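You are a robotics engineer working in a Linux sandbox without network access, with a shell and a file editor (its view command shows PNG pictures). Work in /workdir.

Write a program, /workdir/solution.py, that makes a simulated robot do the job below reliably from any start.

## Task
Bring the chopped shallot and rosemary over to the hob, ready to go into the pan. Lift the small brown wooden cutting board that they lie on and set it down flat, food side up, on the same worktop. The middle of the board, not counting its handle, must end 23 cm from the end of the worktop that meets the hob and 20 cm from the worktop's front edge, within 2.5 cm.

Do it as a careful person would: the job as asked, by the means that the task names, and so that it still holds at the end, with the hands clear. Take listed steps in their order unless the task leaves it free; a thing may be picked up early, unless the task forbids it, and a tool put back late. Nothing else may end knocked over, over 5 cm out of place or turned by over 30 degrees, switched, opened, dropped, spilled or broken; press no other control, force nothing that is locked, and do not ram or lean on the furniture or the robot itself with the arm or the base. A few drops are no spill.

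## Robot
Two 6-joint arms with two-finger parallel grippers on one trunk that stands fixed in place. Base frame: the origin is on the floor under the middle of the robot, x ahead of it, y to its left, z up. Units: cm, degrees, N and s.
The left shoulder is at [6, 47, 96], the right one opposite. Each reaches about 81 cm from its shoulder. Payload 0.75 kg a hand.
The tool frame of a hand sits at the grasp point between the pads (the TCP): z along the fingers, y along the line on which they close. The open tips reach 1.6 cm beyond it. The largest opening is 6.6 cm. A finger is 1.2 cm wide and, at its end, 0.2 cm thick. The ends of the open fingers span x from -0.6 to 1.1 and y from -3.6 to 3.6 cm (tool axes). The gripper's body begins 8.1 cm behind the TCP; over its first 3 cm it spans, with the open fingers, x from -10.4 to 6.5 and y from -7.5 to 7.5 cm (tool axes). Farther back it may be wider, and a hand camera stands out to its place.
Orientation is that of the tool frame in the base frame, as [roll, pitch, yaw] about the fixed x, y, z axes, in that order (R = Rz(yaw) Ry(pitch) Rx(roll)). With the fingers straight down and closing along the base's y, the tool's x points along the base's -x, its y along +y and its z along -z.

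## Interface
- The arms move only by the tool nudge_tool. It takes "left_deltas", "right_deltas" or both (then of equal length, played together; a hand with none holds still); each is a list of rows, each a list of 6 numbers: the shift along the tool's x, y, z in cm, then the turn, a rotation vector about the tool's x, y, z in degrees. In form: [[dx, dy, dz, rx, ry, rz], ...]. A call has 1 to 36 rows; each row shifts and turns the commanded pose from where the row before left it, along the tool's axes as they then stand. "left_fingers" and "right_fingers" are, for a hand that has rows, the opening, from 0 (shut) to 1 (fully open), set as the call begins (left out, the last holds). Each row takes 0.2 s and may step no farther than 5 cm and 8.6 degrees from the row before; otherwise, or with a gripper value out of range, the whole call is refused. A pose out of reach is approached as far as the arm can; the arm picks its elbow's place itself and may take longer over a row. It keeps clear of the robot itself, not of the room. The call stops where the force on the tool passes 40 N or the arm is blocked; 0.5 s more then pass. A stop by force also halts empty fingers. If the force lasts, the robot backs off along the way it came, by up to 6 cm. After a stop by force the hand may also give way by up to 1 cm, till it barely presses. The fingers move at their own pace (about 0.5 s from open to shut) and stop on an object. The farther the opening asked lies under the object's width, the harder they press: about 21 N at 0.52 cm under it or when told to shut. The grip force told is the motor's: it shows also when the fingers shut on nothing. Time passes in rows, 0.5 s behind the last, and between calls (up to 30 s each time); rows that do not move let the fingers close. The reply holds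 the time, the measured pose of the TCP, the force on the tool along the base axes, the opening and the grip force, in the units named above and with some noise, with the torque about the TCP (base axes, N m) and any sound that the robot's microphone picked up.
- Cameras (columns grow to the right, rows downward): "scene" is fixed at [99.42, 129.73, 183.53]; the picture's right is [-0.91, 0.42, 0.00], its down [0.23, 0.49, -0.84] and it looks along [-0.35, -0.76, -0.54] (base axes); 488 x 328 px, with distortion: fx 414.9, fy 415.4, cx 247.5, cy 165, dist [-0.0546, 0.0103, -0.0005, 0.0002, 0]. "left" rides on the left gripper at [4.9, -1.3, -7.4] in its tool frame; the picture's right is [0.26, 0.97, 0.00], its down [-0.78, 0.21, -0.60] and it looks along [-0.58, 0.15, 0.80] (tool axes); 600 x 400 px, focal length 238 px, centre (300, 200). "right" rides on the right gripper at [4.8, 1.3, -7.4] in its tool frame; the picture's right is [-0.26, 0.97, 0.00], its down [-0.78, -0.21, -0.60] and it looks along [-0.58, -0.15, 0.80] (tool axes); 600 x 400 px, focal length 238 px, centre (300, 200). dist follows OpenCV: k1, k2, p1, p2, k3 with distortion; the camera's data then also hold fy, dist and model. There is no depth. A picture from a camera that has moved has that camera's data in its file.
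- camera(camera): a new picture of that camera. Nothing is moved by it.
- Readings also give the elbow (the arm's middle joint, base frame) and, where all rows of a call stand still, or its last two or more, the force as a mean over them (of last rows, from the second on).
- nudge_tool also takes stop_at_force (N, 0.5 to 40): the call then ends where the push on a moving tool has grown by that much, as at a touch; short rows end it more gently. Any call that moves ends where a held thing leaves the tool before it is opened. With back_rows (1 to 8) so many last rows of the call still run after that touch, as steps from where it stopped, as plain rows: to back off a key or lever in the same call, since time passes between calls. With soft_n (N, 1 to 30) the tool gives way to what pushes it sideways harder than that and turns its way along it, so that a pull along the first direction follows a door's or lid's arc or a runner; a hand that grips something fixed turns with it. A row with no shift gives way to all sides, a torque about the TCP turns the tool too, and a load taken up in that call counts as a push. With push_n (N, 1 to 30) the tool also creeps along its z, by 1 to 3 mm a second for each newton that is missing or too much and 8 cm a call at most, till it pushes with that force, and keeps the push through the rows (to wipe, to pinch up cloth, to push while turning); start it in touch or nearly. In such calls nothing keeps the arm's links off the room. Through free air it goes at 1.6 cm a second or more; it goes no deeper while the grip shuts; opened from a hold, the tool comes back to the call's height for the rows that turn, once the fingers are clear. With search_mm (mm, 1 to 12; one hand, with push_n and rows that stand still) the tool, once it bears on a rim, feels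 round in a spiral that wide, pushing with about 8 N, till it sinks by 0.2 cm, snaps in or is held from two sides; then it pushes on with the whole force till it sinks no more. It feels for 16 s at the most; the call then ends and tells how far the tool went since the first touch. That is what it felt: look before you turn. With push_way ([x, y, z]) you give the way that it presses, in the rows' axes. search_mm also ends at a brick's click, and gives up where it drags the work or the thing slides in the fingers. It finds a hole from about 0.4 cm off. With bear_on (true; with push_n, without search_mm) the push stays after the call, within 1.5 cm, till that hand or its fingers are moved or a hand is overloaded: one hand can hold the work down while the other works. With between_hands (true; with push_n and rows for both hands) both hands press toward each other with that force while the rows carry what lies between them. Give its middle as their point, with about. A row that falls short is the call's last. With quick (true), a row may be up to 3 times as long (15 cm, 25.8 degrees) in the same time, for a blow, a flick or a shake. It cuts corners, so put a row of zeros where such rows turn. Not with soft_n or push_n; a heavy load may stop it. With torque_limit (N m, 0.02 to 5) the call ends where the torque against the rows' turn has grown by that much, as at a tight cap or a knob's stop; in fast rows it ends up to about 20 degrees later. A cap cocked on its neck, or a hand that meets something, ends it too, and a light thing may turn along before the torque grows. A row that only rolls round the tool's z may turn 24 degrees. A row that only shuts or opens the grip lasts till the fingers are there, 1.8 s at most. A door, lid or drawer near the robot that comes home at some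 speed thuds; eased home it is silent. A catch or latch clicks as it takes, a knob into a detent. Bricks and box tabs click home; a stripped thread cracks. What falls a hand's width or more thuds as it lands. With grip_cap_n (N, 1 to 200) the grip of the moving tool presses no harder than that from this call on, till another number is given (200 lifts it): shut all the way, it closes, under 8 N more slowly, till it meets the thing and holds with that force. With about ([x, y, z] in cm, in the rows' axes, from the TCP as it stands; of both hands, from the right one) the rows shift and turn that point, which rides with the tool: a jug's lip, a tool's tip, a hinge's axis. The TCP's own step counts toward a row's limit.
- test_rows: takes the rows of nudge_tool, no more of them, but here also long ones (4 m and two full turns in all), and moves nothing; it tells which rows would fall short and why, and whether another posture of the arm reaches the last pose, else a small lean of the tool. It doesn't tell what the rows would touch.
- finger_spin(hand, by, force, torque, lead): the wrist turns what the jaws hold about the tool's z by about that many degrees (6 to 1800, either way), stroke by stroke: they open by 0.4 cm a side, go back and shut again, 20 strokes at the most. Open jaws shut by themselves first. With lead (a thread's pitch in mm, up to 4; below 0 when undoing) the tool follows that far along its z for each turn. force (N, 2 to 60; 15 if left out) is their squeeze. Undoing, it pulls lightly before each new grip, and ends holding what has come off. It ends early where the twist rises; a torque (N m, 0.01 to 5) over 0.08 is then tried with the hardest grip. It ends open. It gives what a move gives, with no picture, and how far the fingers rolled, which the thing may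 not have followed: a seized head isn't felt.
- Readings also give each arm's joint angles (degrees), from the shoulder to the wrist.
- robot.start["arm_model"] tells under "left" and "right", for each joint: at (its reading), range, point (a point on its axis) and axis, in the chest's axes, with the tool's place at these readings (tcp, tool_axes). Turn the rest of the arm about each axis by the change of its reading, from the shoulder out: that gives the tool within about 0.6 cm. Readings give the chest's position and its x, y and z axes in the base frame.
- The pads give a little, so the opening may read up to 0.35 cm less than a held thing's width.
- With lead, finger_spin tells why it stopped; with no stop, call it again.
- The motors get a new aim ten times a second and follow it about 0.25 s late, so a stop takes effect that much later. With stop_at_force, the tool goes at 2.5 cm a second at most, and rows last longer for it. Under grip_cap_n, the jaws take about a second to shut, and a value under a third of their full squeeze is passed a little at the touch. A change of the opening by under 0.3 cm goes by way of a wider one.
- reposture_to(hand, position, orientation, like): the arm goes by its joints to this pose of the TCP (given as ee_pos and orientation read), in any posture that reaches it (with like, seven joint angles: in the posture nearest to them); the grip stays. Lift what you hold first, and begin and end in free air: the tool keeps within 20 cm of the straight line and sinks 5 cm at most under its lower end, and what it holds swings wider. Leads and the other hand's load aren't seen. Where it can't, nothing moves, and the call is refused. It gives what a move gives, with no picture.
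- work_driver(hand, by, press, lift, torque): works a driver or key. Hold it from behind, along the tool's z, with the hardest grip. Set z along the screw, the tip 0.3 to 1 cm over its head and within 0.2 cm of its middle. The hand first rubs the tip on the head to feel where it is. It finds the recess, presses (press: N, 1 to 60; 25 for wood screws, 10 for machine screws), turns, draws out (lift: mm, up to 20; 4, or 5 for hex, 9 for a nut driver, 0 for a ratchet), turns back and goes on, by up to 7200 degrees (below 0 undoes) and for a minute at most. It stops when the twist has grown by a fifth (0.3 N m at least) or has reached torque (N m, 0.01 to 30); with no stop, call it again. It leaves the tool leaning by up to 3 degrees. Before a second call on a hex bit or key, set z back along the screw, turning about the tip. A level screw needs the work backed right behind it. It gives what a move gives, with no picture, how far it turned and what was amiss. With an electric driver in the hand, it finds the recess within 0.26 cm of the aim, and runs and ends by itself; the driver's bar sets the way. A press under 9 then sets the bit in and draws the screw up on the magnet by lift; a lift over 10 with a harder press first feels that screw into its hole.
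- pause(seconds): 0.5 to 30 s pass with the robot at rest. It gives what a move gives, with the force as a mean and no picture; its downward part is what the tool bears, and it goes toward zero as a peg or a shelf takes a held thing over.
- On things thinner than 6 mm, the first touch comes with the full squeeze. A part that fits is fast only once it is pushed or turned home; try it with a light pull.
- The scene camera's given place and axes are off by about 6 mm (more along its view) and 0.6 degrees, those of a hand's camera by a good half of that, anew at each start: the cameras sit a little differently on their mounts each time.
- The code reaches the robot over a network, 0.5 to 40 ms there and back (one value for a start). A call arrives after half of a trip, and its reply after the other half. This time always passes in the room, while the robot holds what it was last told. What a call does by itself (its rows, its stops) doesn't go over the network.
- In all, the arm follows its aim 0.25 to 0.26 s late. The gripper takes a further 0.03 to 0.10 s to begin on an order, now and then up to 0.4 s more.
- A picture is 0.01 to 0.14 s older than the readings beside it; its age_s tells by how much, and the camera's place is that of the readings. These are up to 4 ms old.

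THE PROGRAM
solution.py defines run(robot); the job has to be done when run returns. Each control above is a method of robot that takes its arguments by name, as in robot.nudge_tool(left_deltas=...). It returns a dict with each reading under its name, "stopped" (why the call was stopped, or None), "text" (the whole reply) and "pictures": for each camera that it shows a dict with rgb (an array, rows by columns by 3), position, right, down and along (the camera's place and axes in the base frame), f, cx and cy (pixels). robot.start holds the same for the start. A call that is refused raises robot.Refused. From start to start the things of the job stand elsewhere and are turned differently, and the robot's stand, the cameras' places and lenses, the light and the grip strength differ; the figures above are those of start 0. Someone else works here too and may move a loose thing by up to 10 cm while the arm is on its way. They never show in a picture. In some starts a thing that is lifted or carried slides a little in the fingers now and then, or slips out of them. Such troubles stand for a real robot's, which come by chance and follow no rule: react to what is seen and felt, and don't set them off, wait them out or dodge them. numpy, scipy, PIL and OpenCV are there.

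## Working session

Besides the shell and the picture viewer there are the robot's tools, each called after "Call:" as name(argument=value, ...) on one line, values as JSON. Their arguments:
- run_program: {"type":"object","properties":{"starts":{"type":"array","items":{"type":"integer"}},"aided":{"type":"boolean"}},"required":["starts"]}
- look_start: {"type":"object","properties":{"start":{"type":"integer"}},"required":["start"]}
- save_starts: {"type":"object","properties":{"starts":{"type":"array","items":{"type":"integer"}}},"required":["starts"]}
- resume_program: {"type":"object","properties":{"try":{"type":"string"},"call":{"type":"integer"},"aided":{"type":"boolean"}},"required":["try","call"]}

Start 0 reads:
t: 0.0
left_ee_pos: [33.21, 71.28, 106.92]
left_orientation: [-178.7, -1.5, -179.9]
left_contact_force: [-0.3, -0.4, -0.7]
left_torque: [0.04, -0.07, -0.01]
left_finger_gap: 6.61
left_finger_force: 0.1
left_joint angles: [-41.7, 2.3, 0.0, 85.4, -0.1, 94.3, -41.6]
left_elbow: [11.64, 51.67, 125.9]
right_ee_pos: [27.23, -10.0, 108.18]
right_orientation: [-179.4, -0.3, -179.9]
right_contact_force: [-1.0, -0.1, -0.4]
right_torque: [0.03, 0.02, 0.02]
right_finger_gap: 6.58
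right_finger_force: 0.0
right_joint angles: [60.1, 14.4, 0.0, 66.7, 0.0, 99.5, 60.0]
right_elbow: [12.5, -35.45, 123.57]
chest position: [0.01, -0.0, 96.0]
chest axes: [[1.0, -0.0002, 0.0], [0.0002, 1.0, 0.0], [0.0, 0.0, 1.0]]
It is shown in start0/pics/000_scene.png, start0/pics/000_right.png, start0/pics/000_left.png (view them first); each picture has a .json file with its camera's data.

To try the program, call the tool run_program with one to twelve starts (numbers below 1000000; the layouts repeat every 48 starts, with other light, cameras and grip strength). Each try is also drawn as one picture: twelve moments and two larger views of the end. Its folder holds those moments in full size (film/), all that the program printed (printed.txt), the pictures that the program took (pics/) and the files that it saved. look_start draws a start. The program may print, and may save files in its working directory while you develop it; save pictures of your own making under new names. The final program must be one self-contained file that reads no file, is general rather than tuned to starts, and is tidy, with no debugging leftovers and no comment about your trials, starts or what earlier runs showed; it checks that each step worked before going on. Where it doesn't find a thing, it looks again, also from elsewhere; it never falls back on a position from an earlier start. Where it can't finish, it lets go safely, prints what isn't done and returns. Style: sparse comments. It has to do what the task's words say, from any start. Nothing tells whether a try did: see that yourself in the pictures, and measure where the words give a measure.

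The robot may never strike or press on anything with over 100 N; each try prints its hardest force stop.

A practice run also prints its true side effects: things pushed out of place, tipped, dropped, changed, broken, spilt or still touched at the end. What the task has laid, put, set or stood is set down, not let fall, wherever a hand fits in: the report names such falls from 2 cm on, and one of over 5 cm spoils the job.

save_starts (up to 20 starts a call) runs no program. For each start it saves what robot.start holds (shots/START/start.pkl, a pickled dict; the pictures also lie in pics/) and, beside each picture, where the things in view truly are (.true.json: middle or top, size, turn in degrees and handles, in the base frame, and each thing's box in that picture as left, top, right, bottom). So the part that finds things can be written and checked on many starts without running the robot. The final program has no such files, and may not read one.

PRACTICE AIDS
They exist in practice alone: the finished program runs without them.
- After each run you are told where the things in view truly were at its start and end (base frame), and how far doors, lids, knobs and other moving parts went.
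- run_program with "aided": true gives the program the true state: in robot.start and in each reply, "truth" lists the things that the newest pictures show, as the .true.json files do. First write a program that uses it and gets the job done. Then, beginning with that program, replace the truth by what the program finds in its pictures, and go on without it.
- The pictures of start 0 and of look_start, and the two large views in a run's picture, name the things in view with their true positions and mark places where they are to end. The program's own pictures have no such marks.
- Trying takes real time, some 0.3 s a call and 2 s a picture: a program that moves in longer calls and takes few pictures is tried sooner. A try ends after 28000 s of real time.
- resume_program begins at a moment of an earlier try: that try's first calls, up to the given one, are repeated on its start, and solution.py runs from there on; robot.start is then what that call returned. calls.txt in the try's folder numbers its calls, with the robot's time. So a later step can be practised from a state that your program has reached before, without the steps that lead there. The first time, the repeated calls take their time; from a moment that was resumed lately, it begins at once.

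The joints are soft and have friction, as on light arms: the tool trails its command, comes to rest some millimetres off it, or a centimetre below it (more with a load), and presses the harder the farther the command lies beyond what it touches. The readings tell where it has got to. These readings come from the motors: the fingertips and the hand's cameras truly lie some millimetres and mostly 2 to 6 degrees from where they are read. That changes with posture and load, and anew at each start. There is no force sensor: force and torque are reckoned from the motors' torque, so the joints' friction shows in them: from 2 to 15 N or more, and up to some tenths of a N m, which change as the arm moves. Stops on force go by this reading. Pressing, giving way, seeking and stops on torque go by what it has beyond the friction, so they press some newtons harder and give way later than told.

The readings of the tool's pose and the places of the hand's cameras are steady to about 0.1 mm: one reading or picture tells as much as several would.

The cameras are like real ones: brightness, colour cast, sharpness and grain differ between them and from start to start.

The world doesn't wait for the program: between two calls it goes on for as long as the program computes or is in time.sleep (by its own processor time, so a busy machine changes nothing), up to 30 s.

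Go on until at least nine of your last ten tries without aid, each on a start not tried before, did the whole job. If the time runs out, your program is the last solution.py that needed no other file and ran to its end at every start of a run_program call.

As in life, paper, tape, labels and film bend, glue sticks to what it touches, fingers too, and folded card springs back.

```bash
cd /workdir; ls -laR . | head -50; cat start0/pics/*.json; nproc; python3 -c "import cv2,scipy,numpy;print(cv2.__version__,scipy.__version__,numpy.__version__)"
```

```text
.:
total 16
drwxr-xr-x  4 agent agent 4096 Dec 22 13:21 .
drwxr-xr-x 22 root  root  4096 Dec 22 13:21 ..
drwxr-xr-x  2 agent agent 4096 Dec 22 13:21 pics
drwxr-xr-x  3 agent agent 4096 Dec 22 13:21 start0

./pics:
total 8
drwxr-xr-x 2 agent agent 4096 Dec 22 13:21 .
drwxr-xr-x 4 agent agent 4096 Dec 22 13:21 ..

./start0:
total 12
drwxr-xr-x 3 agent agent 4096 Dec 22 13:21 .
drwxr-xr-x 4 agent agent 4096 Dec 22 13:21 ..
drwxr-xr-x 2 agent agent 4096 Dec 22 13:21 pics

./start0/pics:
total 880
drwxr-xr-x 2 agent agent   4096 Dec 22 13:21 .
drwxr-xr-x 3 agent agent   4096 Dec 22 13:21 ..
-rw-r--r-- 1 agent agent    195 Jan  1  1970 000_left.json
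-rw-r--r-- 1 agent agent 307075 Jan  1  1970 000_left.png
-rw-r--r-- 1 agent agent    197 Jan  1  1970 000_right.json
-rw-r--r-- 1 agent agent 318693 Jan  1  1970 000_right.png
-rw-r--r-- 1 agent agent    276 Jan  1  1970 000_scene.json
-rw-r--r-- 1 agent agent 252899 Jan  1  1970 000_scene.png
{"position": [28.49, 70.14, 114.55], "right": [-0.2585, 0.9659, -0.013], "down": [0.7906, 0.2193, 0.5716], "along": [0.555, 0.1375, -0.8205], "f": 237.7, "cx": 300.0, "cy": 200.0, "age_s": 0.048}{"position": [22.41, -8.7, 115.62], "right": [0.2545, 0.9671, -0.0096], "down": [0.7796, -0.1992, 0.5937], "along": [0.5723, -0.1586, -0.8045], "f": 237.7, "cx": 300.0, "cy": 200.0, "age_s": 0.021}{"position": [99.42, 129.73, 183.53], "right": [-0.9074, 0.4202, 0.0], "down": [0.2273, 0.4908, -0.8411], "along": [-0.3534, -0.7632, -0.5409], "f": 414.9, "cx": 247.5, "cy": 165.0, "fy": 415.4, "dist": [-0.0546, 0.0103, -0.0005, 0.0002, 0], "model": "radial", "age_s": 0.038}2
4.12.0 1.16.1 2.3.5
```

View /workdir/start0/pics/000_scene.png

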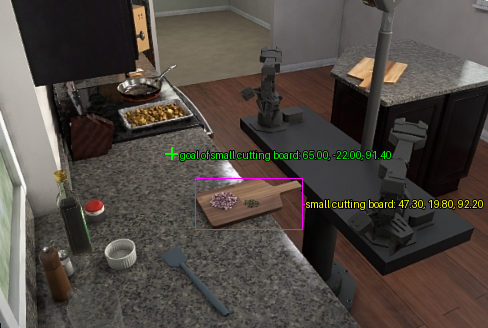

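View /workdir/start0/pics/000_right.png

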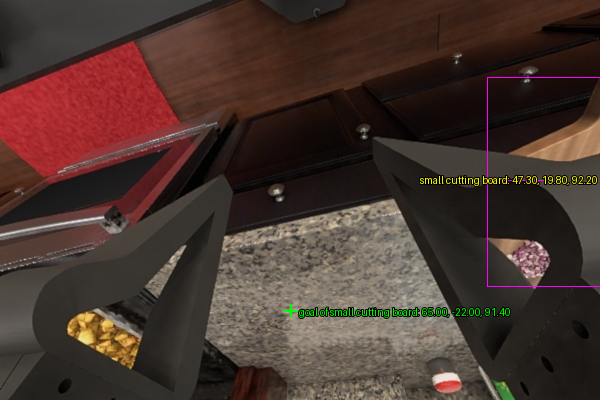

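View /workdir/start0/pics/000_left.png

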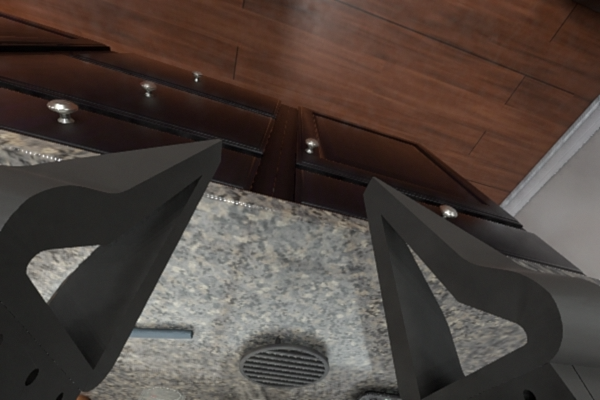

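Call:
save_starts(starts=[0,1,2,3,4,5,6,7,8,9,10,11,12,13,14,15,16,17,18,19])

```text
shots/0: start.pkl, pics/000_scene.true.json, pics/000_right.true.json, pics/000_left.true.json
shots/1: start.pkl, pics/000_scene.true.json, pics/000_right.true.json, pics/000_left.true.json
shots/2: start.pkl, pics/000_scene.true.json, pics/000_right.true.json, pics/000_left.true.json
shots/3: start.pkl, pics/000_scene.true.json, pics/000_right.true.json, pics/000_left.true.json
shots/4: start.pkl, pics/000_scene.true.json, pics/000_right.true.json, pics/000_left.true.json
shots/5: start.pkl, pics/000_scene.true.json, pics/000_right.true.json, pics/000_left.true.json
shots/6: start.pkl, pics/000_scene.true.json, pics/000_right.true.json, pics/000_left.true.json
shots/7: start.pkl, pics/000_scene.true.json, pics/000_right.true.json, pics/000_left.true.json
shots/8: start.pkl, pics/000_scene.true.json, pics/000_right.true.json, pics/000_left.true.json
shots/9: start.pkl, pics/000_scene.true.json, pics/000_right.true.json, pics/000_left.true.json
shots/10: start.pkl, pics/000_scene.true.json, pics/000_right.true.json, pics/000_left.true.json
shots/11: start.pkl, pics/000_scene.true.json, pics/000_right.true.json, pics/000_left.true.json
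shots/12: start.pkl, pics/000_scene.true.json, pics/000_right.true.json, pics/000_left.true.json
shots/13: start.pkl, pics/000_scene.true.json, pics/000_right.true.json, pics/000_left.true.json
shots/14: start.pkl, pics/000_scene.true.json, pics/000_right.true.json, pics/000_left.true.json
shots/15: start.pkl, pics/000_scene.true.json, pics/000_right.true.json, pics/000_left.true.json
shots/16: start.pkl, pics/000_scene.true.json, pics/000_right.true.json, pics/000_left.true.json
shots/17: start.pkl, pics/000_scene.true.json, pics/000_right.true.json, pics/000_left.true.json
shots/18: start.pkl, pics/000_scene.true.json, pics/000_right.true.json, pics/000_left.true.json
shots/19: start.pkl, pics/000_scene.true.json, pics/000_right.true.json, pics/000_left.true.json
```

```bash
cd /workdir; ls shots/0/pics; cat shots/0/pics/*.true.json; python3 -c "
import pickle
s=pickle.load(open('shots/0/start.pkl','rb'))
for k,v in s.items():
    if k=='pictures':
        for c,p in v.items(): print(c,{a:(b.shape if a=='rgb' else b) for a,b in p.items()})
    else: print(k,':',v)
"
```

```text
000_left.json
000_left.png
000_left.true.json
000_right.json
000_right.png
000_right.true.json
000_scene.json
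000_scene.png
000_scene.true.json
{"time_s": 0.0, "things": [{"name": "small cutting board", "centre": [47.3, 19.8, 92.2], "size": [39.0, 20.0, 1.7], "yaw": 0.0, "tilt": 0, "foot_top_z": [91.4, 93.1]}, {"name": "stove-side worktop", "top": [66.0, -23.0, 91.4], "size": [40.0, 39.0], "yaw": -90.0}]}{"time_s": 0.0, "things": [{"name": "small cutting board", "centre": [47.3, 19.8, 92.2], "size": [39.0, 20.0, 1.7], "yaw": 0.0, "tilt": 0, "foot_top_z": [91.4, 93.1], "box": [487, 77, 600, 286]}, {"name": "stove-side worktop", "top": [66.0, -23.0, 91.4], "size": [40.0, 39.0], "yaw": -90.0}]}{"time_s": 0.0, "things": [{"name": "small cutting board", "centre": [47.3, 19.8, 92.2], "size": [39.0, 20.0, 1.7], "yaw": 0.0, "tilt": 0, "foot_top_z": [91.4, 93.1], "box": [195, 178, 302, 229]}, {"name": "stove-side worktop", "top": [66.0, -23.0, 91.4], "size": [40.0, 39.0], "yaw": -90.0}]}stopped : None
text : t: 0.0
left_ee_pos: [33.21, 71.28, 106.92]
left_orientation: [-178.7, -1.5, -179.9]
left_contact_force: [-0.3, -0.4, -0.7]
left_torque: [0.04, -0.07, -0.01]
left_finger_gap: 6.61
left_finger_force: 0.1
left_joint angles: [-41.7, 2.3, 0.0, 85.4, -0.1, 94.3, -41.6]
left_elbow: [11.64, 51.67, 125.9]
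right_ee_pos: [27.23, -10.0, 108.18]
right_orientation: [-179.4, -0.3, -179.9]
right_contact_force: [-1.0, -0.1, -0.4]
right_torque: [0.03, 0.02, 0.02]
right_finger_gap: 6.58
right_finger_force: 0.0
right_joint angles: [60.1, 14.4, 0.0, 66.7, 0.0, 99.5, 60.0]
right_elbow: [12.5, -35.45, 123.57]
chest position: [0.01, -0.0, 96.0]
chest axes: [[1.0, -0.0002, 0.0], [0.0002, 1.0, 0.0], [0.0, 0.0, 1.0]]
t : 0.0
left_ee_pos : [33.21, 71.28, 106.92]
left_orientation : [-178.7, -1.5, -179.9]
left_contact_force : [-0.3, -0.4, -0.7]
left_torque : [0.04, -0.07, -0.01]
left_finger_gap : 6.61
left_finger_force : 0.1
left_joint angles : [-41.7, 2.3, 0.0, 85.4, -0.1, 94.3, -41.6]
left_elbow : [11.64, 51.67, 125.9]
right_ee_pos : [27.23, -10.0, 108.18]
right_orientation : [-179.4, -0.3, -179.9]
right_contact_force : [-1.0, -0.1, -0.4]
right_torque : [0.03, 0.02, 0.02]
right_finger_gap : 6.58
right_finger_force : 0.0
right_joint angles : [60.1, 14.4, 0.0, 66.7, 0.0, 99.5, 60.0]
right_elbow : [12.5, -35.45, 123.57]
chest position : [0.01, -0.0, 96.0]
chest axes : [[1.0, -0.0002, 0.0], [0.0002, 1.0, 0.0], [0.0, 0.0, 1.0]]
scene {'position': array([ 99.42, 129.73, 183.53]), 'right': array([-0.9074,  0.4202,  0.    ]), 'down': array([ 0.2273,  0.4908, -0.8411]), 'along': array([-0.3534, -0.7632, -0.5409]), 'f': 414.9, 'cx': 247.5, 'cy': 165.0, 'fy': 415.4, 'dist': array([-0.0546,  0.0103, -0.0005,  0.0002,  0.    ]), 'model': 'radial', 'age_s': 0.038, 'rgb': (328, 488, 3)}
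right {'position': array([ 22.41,  -8.7 , 115.62]), 'right': array([ 0.2545,  0.9671, -0.0096]), 'down': array([ 0.7796, -0.1992,  0.5937]), 'along': array([ 0.5723, -0.1586, -0.8045]), 'f': 237.7, 'cx': 300.0, 'cy': 200.0, 'age_s': 0.021, 'rgb': (400, 600, 3)}
left {'position': array([ 28.49,  70.14, 114.55]), 'right': array([-0.2585,  0.9659, -0.013 ]), 'down': array([0.7906, 0.2193, 0.5716]), 'along': array([ 0.555 ,  0.1375, -0.8205]), 'f': 237.7, 'cx': 300.0, 'cy': 200.0, 'age_s': 0.048, 'rgb': (400, 600, 3)}
arm_model : {'left': {'at': [-41.74, 2.35, 0.0, 85.42, -0.06, 94.26, -41.65], 'range': [[-175.0, 175.0], [-104.0, 70.0], [0.0, 0.0], [2.0, 178.0], [-175.0, 175.0], [-105.0, 126.0], [-175.0, 175.0]], 'point': [[6.0, 47.0, -4.81], [6.0, 47.0, 0.0], [6.0, 47.0, 0.0], [11.36, 51.78, 29.73], [26.27, 65.08, 30.51], [33.73, 71.74, 30.9], [33.44, 71.5, 20.43]], 'axis': [[0.0, 0.0, -1.0], [-0.6657, 0.7462, 0.0], [0.0, 0.0, 0.0], [-0.6657, 0.7462, 0.0], [-0.7456, -0.6652, -0.0389], [-0.6657, 0.7462, 0.001], [0.0271, 0.0228, 0.9994]], 'slides': [False, False, False, False, False, False, False], 'tcp': [33.19, 71.28, 10.94], 'tool_axes': [[-0.9997, -0.0021, 0.0264], [-0.0027, 0.9997, -0.0228], [-0.0263, -0.0228, -0.9994]]}, 'right': {'at': [60.13, 14.44, 0.0, 66.74, 0.03, 99.53, 60.0], 'range': [[-175.0, 175.0], [-104.0, 70.0], [0.0, 0.0], [2.0, 178.0], [-175.0, 175.0], [-105.0, 126.0], [-175.0, 175.0]], 'point': [[6.0, -47.0, -4.8], [6.0, -47.0, 0.0], [6.0, -47.0, 0.0], [12.6, -35.51, 27.57], [22.44, -18.37, 30.63], [27.36, -9.8, 32.17], [27.29, -9.91, 21.69]], 'axis': [[0.0, 0.0, 1.0], [-0.8672, 0.498, 0.0], [0.0, 0.0, 0.0], [-0.8672, 0.498, 0.0], [0.4921, 0.8569, 0.1533], [-0.8672, 0.4979, 0.0004], [-0.0066, -0.0106, -0.9999]], 'slides': [False, False, False, False, False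, False, False], 'tcp': [27.24, -10.01, 12.19], 'tool_axes': [[-1.0, -0.0016, 0.0058], [-0.0016, 0.9999, -0.0106], [-0.0058, -0.0106, -0.9999]]}}
```

```bash
cd /workdir; mkdir -p dev; cat > dev/mont.py <<'E'
import pickle,numpy as np,cv2,sys
cam=sys.argv[1]; ids=eval(sys.argv[2]); cols=int(sys.argv[3])
ims=[]
for i in ids:
    s=pickle.load(open(f'shots/{i}/start.pkl','rb'))
    im=np.ascontiguousarray(s['pictures'][cam]['rgb'][:,:,::-1]).copy()
    cv2.putText(im,str(i),(5,20),0,0.7,(0,255,255),2)
    ims.append(im)
while len(ims)%cols: ims.append(0*ims[0])
cv2.imwrite('dev/m_%s.png'%cam,np.vstack([np.hstack(ims[i:i+cols]) for i in range(0,len(ims),cols)]))
E
python3 dev/mont.py scene "range(20)" 4
```

```text
(no output)
```

View /workdir/dev/m_scene.png

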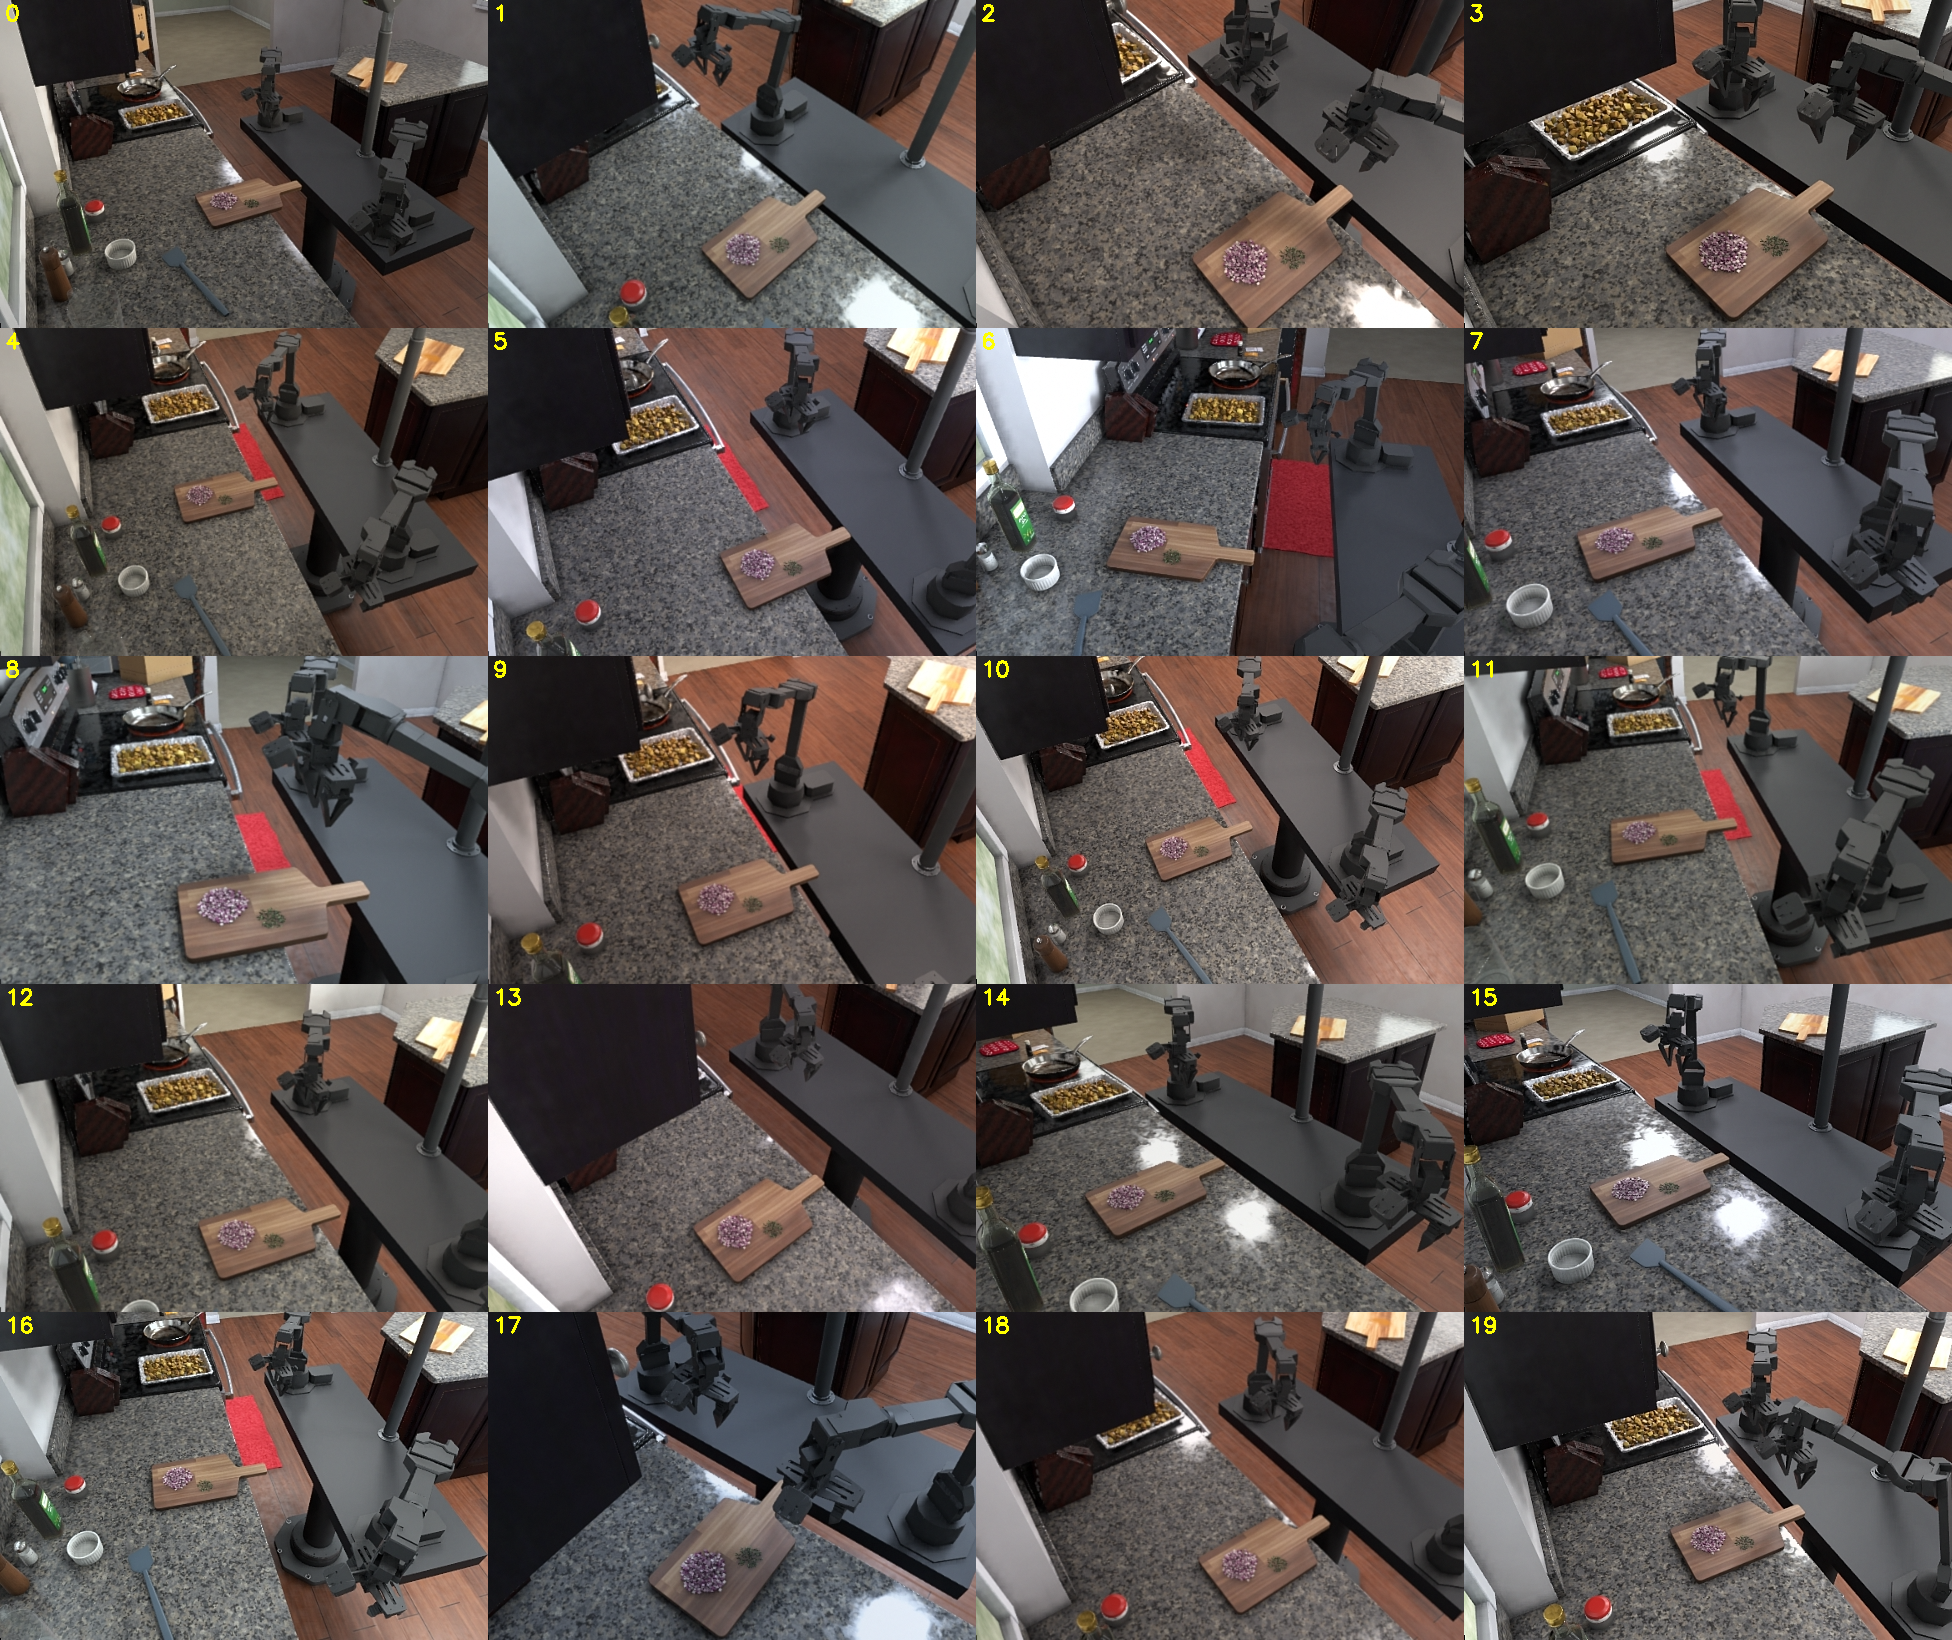

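Call:
save_starts(starts=[20,21,22,23,24,25,26,27,28,29,30,31,32,33,34,35,36,37,38,39])

```text
shots/20: start.pkl, pics/000_scene.true.json, pics/000_right.true.json, pics/000_left.true.json
shots/21: start.pkl, pics/000_scene.true.json, pics/000_right.true.json, pics/000_left.true.json
shots/22: start.pkl, pics/000_scene.true.json, pics/000_right.true.json, pics/000_left.true.json
shots/23: start.pkl, pics/000_scene.true.json, pics/000_right.true.json, pics/000_left.true.json
shots/24: start.pkl, pics/000_scene.true.json, pics/000_right.true.json, pics/000_left.true.json
shots/25: start.pkl, pics/000_scene.true.json, pics/000_right.true.json, pics/000_left.true.json
shots/26: start.pkl, pics/000_scene.true.json, pics/000_right.true.json, pics/000_left.true.json
shots/27: start.pkl, pics/000_scene.true.json, pics/000_right.true.json, pics/000_left.true.json
shots/28: start.pkl, pics/000_scene.true.json, pics/000_right.true.json, pics/000_left.true.json
shots/29: start.pkl, pics/000_scene.true.json, pics/000_right.true.json, pics/000_left.true.json
shots/30: start.pkl, pics/000_scene.true.json, pics/000_right.true.json, pics/000_left.true.json
shots/31: start.pkl, pics/000_scene.true.json, pics/000_right.true.json, pics/000_left.true.json
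shots/32: start.pkl, pics/000_scene.true.json, pics/000_right.true.json, pics/000_left.true.json
shots/33: start.pkl, pics/000_scene.true.json, pics/000_right.true.json, pics/000_left.true.json
shots/34: start.pkl, pics/000_scene.true.json, pics/000_right.true.json, pics/000_left.true.json
shots/35: start.pkl, pics/000_scene.true.json, pics/000_right.true.json, pics/000_left.true.json
shots/36: start.pkl, pics/000_scene.true.json, pics/000_right.true.json, pics/000_left.true.json
shots/37: start.pkl, pics/000_scene.true.json, pics/000_right.true.json, pics/000_left.true.json
shots/38: start.pkl, pics/000_scene.true.json, pics/000_right.true.json, pics/000_left.true.json
shots/39: start.pkl, pics/000_scene.true.json, pics/000_right.true.json, pics/000_left.true.json
```

Call:
save_starts(starts=[40,41,42,43,44,45,46,47,48,49,50,51,52,53,54,55,56,57,58,59])

```text
shots/40: start.pkl, pics/000_scene.true.json, pics/000_right.true.json, pics/000_left.true.json
shots/41: start.pkl, pics/000_scene.true.json, pics/000_right.true.json, pics/000_left.true.json
shots/42: start.pkl, pics/000_scene.true.json, pics/000_right.true.json, pics/000_left.true.json
shots/43: start.pkl, pics/000_scene.true.json, pics/000_right.true.json, pics/000_left.true.json
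shots/44: start.pkl, pics/000_scene.true.json, pics/000_right.true.json, pics/000_left.true.json
shots/45: start.pkl, pics/000_scene.true.json, pics/000_right.true.json, pics/000_left.true.json
shots/46: start.pkl, pics/000_scene.true.json, pics/000_right.true.json, pics/000_left.true.json
shots/47: start.pkl, pics/000_scene.true.json, pics/000_right.true.json, pics/000_left.true.json
shots/48: start.pkl, pics/000_scene.true.json, pics/000_right.true.json, pics/000_left.true.json
shots/49: start.pkl, pics/000_scene.true.json, pics/000_right.true.json, pics/000_left.true.json
shots/50: start.pkl, pics/000_scene.true.json, pics/000_right.true.json, pics/000_left.true.json
shots/51: start.pkl, pics/000_scene.true.json, pics/000_right.true.json, pics/000_left.true.json
shots/52: start.pkl, pics/000_scene.true.json, pics/000_right.true.json, pics/000_left.true.json
shots/53: start.pkl, pics/000_scene.true.json, pics/000_right.true.json, pics/000_left.true.json
shots/54: start.pkl, pics/000_scene.true.json, pics/000_right.true.json, pics/000_left.true.json
shots/55: start.pkl, pics/000_scene.true.json, pics/000_right.true.json, pics/000_left.true.json
shots/56: start.pkl, pics/000_scene.true.json, pics/000_right.true.json, pics/000_left.true.json
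shots/57: start.pkl, pics/000_scene.true.json, pics/000_right.true.json, pics/000_left.true.json
shots/58: start.pkl, pics/000_scene.true.json, pics/000_right.true.json, pics/000_left.true.json
shots/59: start.pkl, pics/000_scene.true.json, pics/000_right.true.json, pics/000_left.true.json
```

```bash
cd /workdir; cat > dev/tab.py <<'E'
import pickle,json,numpy as np
for i in range(60):
    s=pickle.load(open(f'shots/{i}/start.pkl','rb'))
    th={}
    for c in ['scene','left','right']:
        for t in json.load(open(f'shots/{i}/pics/000_{c}.true.json'))['things']: th[t['name']]=t
    b=th.pop('small cutting board');w=th.pop('stove-side worktop')
    p=s['pictures']['scene']
    print(i,b['centre'],b['size'],b['yaw'],'|',w['top'],w['size'],w['yaw'],list(th),'|',np.round(s['right_ee_pos']),np.round(s['left_ee_pos']),'|',np.round(p['position']),round(p['f']))
E
python3 dev/tab.py
```

```text
0 [47.3, 19.8, 92.2] [39.0, 20.0, 1.7] 0.0 | [66.0, -23.0, 91.4] [40.0, 39.0] -90.0 [] | [ 27. -10. 108.] [ 33.  71. 107.] | [ 99. 130. 184.] 415
1 [40.9, -8.4, 92.2] [39.0, 20.0, 1.7] 0.0 | [46.0, -48.0, 91.4] [40.0, 39.0] -90.0 ['trivet', 'roast potato piece', 'nylon spatula'] | [ 31. -47. 119.] [ 30.  47. 116.] | [ 91.  31. 195.] 415
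2 [42.3, 12.1, 92.2] [39.0, 20.0, 1.7] 0.0 | [51.0, -23.0, 91.4] [40.0, 39.0] -90.0 ['cutlery drawer', 'roast potato piece'] | [ 32. -16. 108.] [ 27.  11. 108.] | [ 77.  34. 177.] 415
3 [42.5, 4.6, 92.2] [39.0, 20.0, 1.7] 0.0 | [51.0, -13.0, 91.4] [40.0, 39.0] -90.0 ['roast potato piece'] | [ 31. -18. 108.] [ 28.   7. 108.] | [ 87.  39. 159.] 415
4 [52.5, 6.2, 92.2] [39.0, 20.0, 1.7] 0.0 | [61.0, -18.0, 91.4] [40.0, 39.0] -90.0 ['roast potato piece', 'cutlery drawer'] | [ 31. -17. 108.] [ 35.  69. 107.] | [ 80. 115. 204.] 415
5 [43.2, 17.9, 92.2] [39.0, 20.0, 1.7] 0.0 | [66.0, -18.0, 91.4] [40.0, 39.0] -90.0 [] | [ 26. -13. 113.] [ 33.  72. 107.] | [ 87.  73. 195.] 415
6 [62.0, 20.5, 92.2] [39.0, 20.0, 1.7] 0.0 | [66.0, -18.0, 91.4] [40.0, 39.0] -90.0 [] | [ 28.  -9. 108.] [ 32.  73. 107.] | [ 39.  96. 179.] 415
7 [58.1, 19.0, 92.2] [39.0, 20.0, 1.7] 0.0 | [61.0, -23.0, 91.4] [40.0, 39.0] -90.0 [] | [ 27. -11. 108.] [ 33.  71. 107.] | [ 83. 103. 164.] 415
8 [38.8, 17.9, 92.2] [39.0, 20.0, 1.7] 0.0 | [61.0, -18.0, 91.4] [40.0, 39.0] -90.0 [] | [ 27. -11. 108.] [ 31.  17. 113.] | [ 59.  75. 152.] 415
9 [37.2, -6.5, 92.2] [39.0, 20.0, 1.7] 0.0 | [46.0, -38.0, 91.4] [40.0, 39.0] -90.0 ['nylon spatula', 'trivet', 'cutlery drawer'] | [ 28. -31. 117.] [ 30.  47. 116.] | [ 68.  56. 187.] 415
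10 [57.2, 19.1, 92.2] [39.0, 20.0, 1.7] 0.0 | [66.0, -18.0, 91.4] [40.0, 39.0] -90.0 [] | [ 28.  -9. 108.] [ 32.  72. 109.] | [ 89. 105. 216.] 415
11 [55.2, 17.3, 92.2] [39.0, 20.0, 1.7] 0.0 | [61.0, -23.0, 91.4] [40.0, 39.0] -90.0 ['roast potato piece'] | [ 31. -18. 112.] [ 34.  71. 107.] | [ 64. 103. 168.] 367
12 [52.4, 21.0, 92.2] [39.0, 20.0, 1.7] 0.0 | [61.0, -18.0, 91.4] [40.0, 39.0] -90.0 [] | [ 27.  -9. 108.] [ 32.  73. 107.] | [ 88.  88. 180.] 415
13 [59.9, 14.6, 92.2] [39.0, 20.0, 1.7] 0.0 | [61.0, -13.0, 91.4] [40.0, 39.0] -90.0 ['roast potato piece'] | [ 27. -12. 108.] [ 32.  72. 110.] | [103.  55. 194.] 415
14 [51.2, 15.8, 92.2] [39.0, 20.0, 1.7] 0.0 | [51.0, -13.0, 91.4] [40.0, 39.0] -90.0 ['nylon spatula', 'roast potato piece', 'cutlery drawer', 'trivet', 'baking top drawer'] | [ 26. -12. 108.] [ 32.  73. 107.] | [ 93.  96. 162.] 407
15 [49.3, 6.5, 92.2] [39.0, 20.0, 1.7] 0.0 | [51.0, -33.0, 91.4] [40.0, 39.0] -90.0 ['trivet', 'nylon spatula', 'cutlery drawer'] | [ 29. -20. 113.] [ 38.  65. 107.] | [ 95.  89. 160.] 415
16 [57.6, 15.5, 92.2] [39.0, 20.0, 1.7] 0.0 | [66.0, -18.0, 91.4] [40.0, 39.0] -90.0 [] | [ 27.  -9. 108.] [ 33.  72. 110.] | [ 64.  96. 181.] 353
17 [42.4, 13.9, 92.2] [39.0, 20.0, 1.7] 0.0 | [51.0, -3.0, 91.4] [40.0, 39.0] -90.0 ['roast potato piece', 'cutlery drawer'] | [ 28.  -6. 108.] [ 36.  26. 108.] | [ 80.  40. 172.] 415
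18 [52.1, 19.5, 92.2] [39.0, 20.0, 1.7] 0.0 | [61.0, -18.0, 91.4] [40.0, 39.0] -90.0 [] | [ 27. -10. 108.] [ 32.  72. 107.] | [102.  68. 189.] 415
19 [42.2, 8.5, 92.2] [39.0, 20.0, 1.7] 0.0 | [51.0, -13.0, 91.4] [40.0, 39.0] -90.0 ['roast potato piece', 'cutlery drawer'] | [ 26. -12. 110.] [ 28.   8. 108.] | [ 85.  75. 182.] 415
20 [49.2, 12.5, 92.2] [39.0, 20.0, 1.7] 0.0 | [56.0, -18.0, 91.4] [40.0, 39.0] -90.0 ['nylon spatula', 'trivet'] | [ 27. -11. 112.] [ 34.  71. 107.] | [ 81.  85. 182.] 406
21 [52.0, -4.2, 92.2] [39.0, 20.0, 1.7] 0.0 | [61.0, -23.0, 91.4] [40.0, 39.0] -90.0 ['roast potato piece', 'cutlery drawer'] | [ 30. -19. 108.] [ 29.   3. 108.] | [ 89.  45. 148.] 415
22 [47.1, 19.8, 92.2] [39.0, 20.0, 1.7] 0.0 | [66.0, -18.0, 91.4] [40.0, 39.0] -90.0 ['roast potato piece'] | [ 32. -16. 108.] [ 31.  17. 108.] | [ 91.  63. 159.] 415
23 [29.7, 16.5, 92.2] [39.0, 20.0, 1.7] 0.0 | [51.0, -23.0, 91.4] [40.0, 39.0] -90.0 ['cutlery drawer', 'roast potato piece'] | [ 32. -16. 108.] [ 27.  11. 108.] | [ 34.  83. 197.] 415
24 [37.4, -0.4, 92.2] [39.0, 20.0, 1.7] 0.0 | [46.0, -38.0, 91.4] [40.0, 39.0] -90.0 ['nylon spatula', 'trivet'] | [ 26. -33. 119.] [ 30.  47. 116.] | [ 44.  57. 191.] 415
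25 [56.9, 1.8, 92.2] [39.0, 20.0, 1.7] 0.0 | [66.0, -23.0, 91.4] [40.0, 39.0] -90.0 ['roast potato piece'] | [ 30. -19. 108.] [ 28.   8. 108.] | [ 87.  30. 175.] 415
26 [41.8, 17.3, 92.2] [39.0, 20.0, 1.7] 0.0 | [61.0, -13.0, 91.4] [40.0, 39.0] -90.0 ['roast potato piece'] | [ 26. -12. 108.] [ 30.  18. 112.] | [ 73.  69. 156.] 415
27 [60.8, 6.7, 92.2] [39.0, 20.0, 1.7] 0.0 | [61.0, -23.0, 91.4] [40.0, 39.0] -90.0 ['roast potato piece', 'cutlery drawer'] | [ 35. -24. 108.] [ 27.  11. 108.] | [103.  42. 154.] 415
28 [52.2, 14.2, 92.2] [39.0, 20.0, 1.7] 0.0 | [61.0, -23.0, 91.4] [40.0, 39.0] -90.0 ['cutlery drawer'] | [ 31. -17. 108.] [ 34.  70. 107.] | [103.  91. 164.] 377
29 [54.7, 20.4, 92.2] [39.0, 20.0, 1.7] 0.0 | [56.0, -8.0, 91.4] [40.0, 39.0] -90.0 ['roast potato piece'] | [ 27. -10. 108.] [ 35.  23. 108.] | [ 73.  54. 170.] 415
30 [56.3, 15.4, 92.2] [39.0, 20.0, 1.7] 0.0 | [56.0, -18.0, 91.4] [40.0, 39.0] -90.0 ['roast potato piece', 'cutlery drawer', 'nylon spatula', 'trivet'] | [ 32. -16. 108.] [ 33.  71. 110.] | [ 78.  91. 177.] 410
31 [57.0, 3.3, 92.2] [39.0, 20.0, 1.7] 0.0 | [66.0, -18.0, 91.4] [40.0, 39.0] -90.0 ['roast potato piece'] | [ 29. -20. 113.] [ 27.  10. 108.] | [ 55.  41. 175.] 415
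32 [42.7, 10.7, 92.2] [39.0, 20.0, 1.7] 0.0 | [51.0, -13.0, 91.4] [40.0, 39.0] -90.0 ['roast potato piece', 'cutlery drawer'] | [ 27. -11. 112.] [ 27.  10. 108.] | [ 79.  39. 170.] 415
33 [64.4, 19.1, 92.2] [39.0, 20.0, 1.7] 0.0 | [61.0, -23.0, 91.4] [40.0, 39.0] -90.0 [] | [ 26. -13. 111.] [ 33.  71. 110.] | [ 70.  99. 173.] 383
34 [55.1, 12.6, 92.2] [39.0, 20.0, 1.7] 0.0 | [51.0, -13.0, 91.4] [40.0, 39.0] -90.0 ['roast potato piece', 'cutlery drawer'] | [ 27. -10. 108.] [ 26.  12. 108.] | [ 65.  41. 173.] 415
35 [42.6, 8.3, 92.2] [39.0, 20.0, 1.7] 0.0 | [51.0, -23.0, 91.4] [40.0, 39.0] -90.0 ['trivet', 'cutlery drawer', 'nylon spatula', 'roast potato piece', 'baking top drawer'] | [ 31. -17. 108.] [ 36.  68. 107.] | [ 68.  98. 169.] 369
36 [56.2, 16.1, 92.2] [39.0, 20.0, 1.7] 0.0 | [61.0, -13.0, 91.4] [40.0, 39.0] -90.0 ['roast potato piece'] | [ 26. -12. 108.] [ 31.  17. 108.] | [ 82.  50. 170.] 415
37 [58.3, 15.8, 92.2] [39.0, 20.0, 1.7] 0.0 | [56.0, -18.0, 91.4] [40.0, 39.0] -90.0 ['cutlery drawer', 'nylon spatula', 'trivet', 'roast potato piece'] | [ 27. -11. 108.] [ 33.  72. 107.] | [  43. -100.  186.] 415
38 [45.4, 9.2, 92.2] [39.0, 20.0, 1.7] 0.0 | [51.0, -13.0, 91.4] [40.0, 39.0] -90.0 ['roast potato piece', 'cutlery drawer'] | [ 31. -16. 108.] [ 27.   9. 108.] | [ 76.  58. 149.] 415
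39 [32.0, 9.8, 92.2] [39.0, 20.0, 1.7] 0.0 | [51.0, -13.0, 91.4] [40.0, 39.0] -90.0 ['roast potato piece', 'cutlery drawer'] | [ 31. -17. 108.] [ 28.   9. 112.] | [ 79.  38. 172.] 415
40 [52.5, 10.2, 92.2] [39.0, 20.0, 1.7] 0.0 | [61.0, -18.0, 91.4] [40.0, 39.0] -90.0 [] | [ 26. -13. 108.] [ 34.  70. 107.] | [ 87. 102. 215.] 415
41 [54.9, 14.7, 92.2] [39.0, 20.0, 1.7] 0.0 | [56.0, -18.0, 91.4] [40.0, 39.0] -90.0 ['nylon spatula', 'trivet', 'cutlery drawer'] | [ 27. -11. 108.] [ 33.  71. 107.] | [  0. 119. 190.] 415
42 [45.7, 33.0, 92.2] [39.0, 20.0, 1.7] 0.0 | [51.0, 7.0, 91.4] [40.0, 39.0] -90.0 ['roast potato piece'] | [ 29.  -2. 108.] [ 38.  37. 108.] | [ 86.  67. 160.] 415
43 [58.7, 22.4, 92.2] [39.0, 20.0, 1.7] 0.0 | [61.0, -18.0, 91.4] [40.0, 39.0] -90.0 [] | [ 26. -12. 108.] [ 32.  73. 107.] | [ 31. -62. 177.] 396
44 [52.3, 24.6, 92.2] [39.0, 20.0, 1.7] 0.0 | [61.0, -13.0, 91.4] [40.0, 39.0] -90.0 ['roast potato piece'] | [ 27. -10. 108.] [ 30.  75. 107.] | [ 92. 129. 189.] 415
45 [62.0, 26.8, 92.2] [39.0, 20.0, 1.7] 0.0 | [61.0, -13.0, 91.4] [40.0, 39.0] -90.0 ['roast potato piece'] | [ 27. -10. 108.] [ 30.  75. 110.] | [104.  96. 163.] 364
46 [55.5, 13.3, 92.2] [39.0, 20.0, 1.7] 0.0 | [56.0, -18.0, 91.4] [40.0, 39.0] -90.0 ['nylon spatula', 'cutlery drawer', 'trivet', 'roast potato piece'] | [ 26. -12. 108.] [ 33.  71. 107.] | [ 95.  67. 190.] 415
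47 [64.2, 17.1, 92.2] [39.0, 20.0, 1.7] 0.0 | [66.0, -18.0, 91.4] [40.0, 39.0] -90.0 [] | [ 27. -10. 108.] [ 33.  72. 107.] | [ 46. -73. 167.] 377
48 [47.3, 19.8, 92.2] [39.0, 20.0, 1.7] 0.0 | [66.0, -23.0, 91.4] [40.0, 39.0] -90.0 [] | [ 27. -10. 108.] [ 33.  71. 107.] | [  9.  68. 191.] 280
49 [40.9, -8.4, 92.2] [39.0, 20.0, 1.7] 0.0 | [46.0, -48.0, 91.4] [40.0, 39.0] -90.0 ['trivet', 'nylon spatula', 'cutlery drawer'] | [ 29. -39. 118.] [ 30.  47. 116.] | [ 30. -98. 169.] 320
50 [42.3, 12.1, 92.2] [39.0, 20.0, 1.7] 0.0 | [51.0, -23.0, 91.4] [40.0, 39.0] -90.0 ['trivet', 'nylon spatula', 'cutlery drawer', 'roast potato piece'] | [ 30. -19. 113.] [ 35.  69. 107.] | [ 36.  86. 185.] 415
51 [42.5, 4.6, 92.2] [39.0, 20.0, 1.7] 0.0 | [51.0, -13.0, 91.4] [40.0, 39.0] -90.0 ['roast potato piece'] | [ 31. -17. 108.] [ 28.   7. 108.] | [ 83.  37. 164.] 415
52 [52.5, 6.2, 92.2] [39.0, 20.0, 1.7] 0.0 | [61.0, -18.0, 91.4] [40.0, 39.0] -90.0 [] | [ 26. -13. 108.] [ 27.  11. 108.] | [ 34. -77. 159.] 415
53 [43.2, 17.9, 92.2] [39.0, 20.0, 1.7] 0.0 | [66.0, -18.0, 91.4] [40.0, 39.0] -90.0 [] | [ 27. -11. 108.] [ 33.  72. 107.] | [ 85. 108. 159.] 415
54 [62.0, 20.5, 92.2] [39.0, 20.0, 1.7] 0.0 | [66.0, -18.0, 91.4] [40.0, 39.0] -90.0 [] | [ 27. -11. 112.] [ 32.  73. 107.] | [ 81. 108. 161.] 415
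55 [58.1, 19.0, 92.2] [39.0, 20.0, 1.7] 0.0 | [61.0, -23.0, 91.4] [40.0, 39.0] -90.0 ['roast potato piece', 'cutlery drawer'] | [ 31. -18. 108.] [ 26.  65. 111.] | [ 73.  98. 166.] 415
56 [38.8, 17.9, 92.2] [39.0, 20.0, 1.7] 0.0 | [61.0, -18.0, 91.4] [40.0, 39.0] -90.0 [] | [ 27. -10. 112.] [ 26.  12. 108.] | [100.  57. 153.] 409
57 [37.2, -6.5, 92.2] [39.0, 20.0, 1.7] 0.0 | [46.0, -38.0, 91.4] [40.0, 39.0] -90.0 ['nylon spatula', 'roast potato piece', 'trivet'] | [ 37. -40. 112.] [ 40.  47. 112.] | [ 32.  81. 164.] 415
58 [57.2, 19.1, 92.2] [39.0, 20.0, 1.7] 0.0 | [66.0, -18.0, 91.4] [40.0, 39.0] -90.0 [] | [ 26. -13. 108.] [ 32.  72. 107.] | [108.  74. 184.] 415
59 [55.2, 17.3, 92.2] [39.0, 20.0, 1.7] 0.0 | [61.0, -23.0, 91.4] [40.0, 39.0] -90.0 [] | [ 27. -10. 112.] [ 34.  71. 107.] | [ 88.  87. 180.] 415
```

```bash
cd /workdir; python3 dev/mont.py scene "[21,22,23,26,27,31,33,34,37,39,41,43,47,48,49,52]" 4
```

```text
(no output)
```

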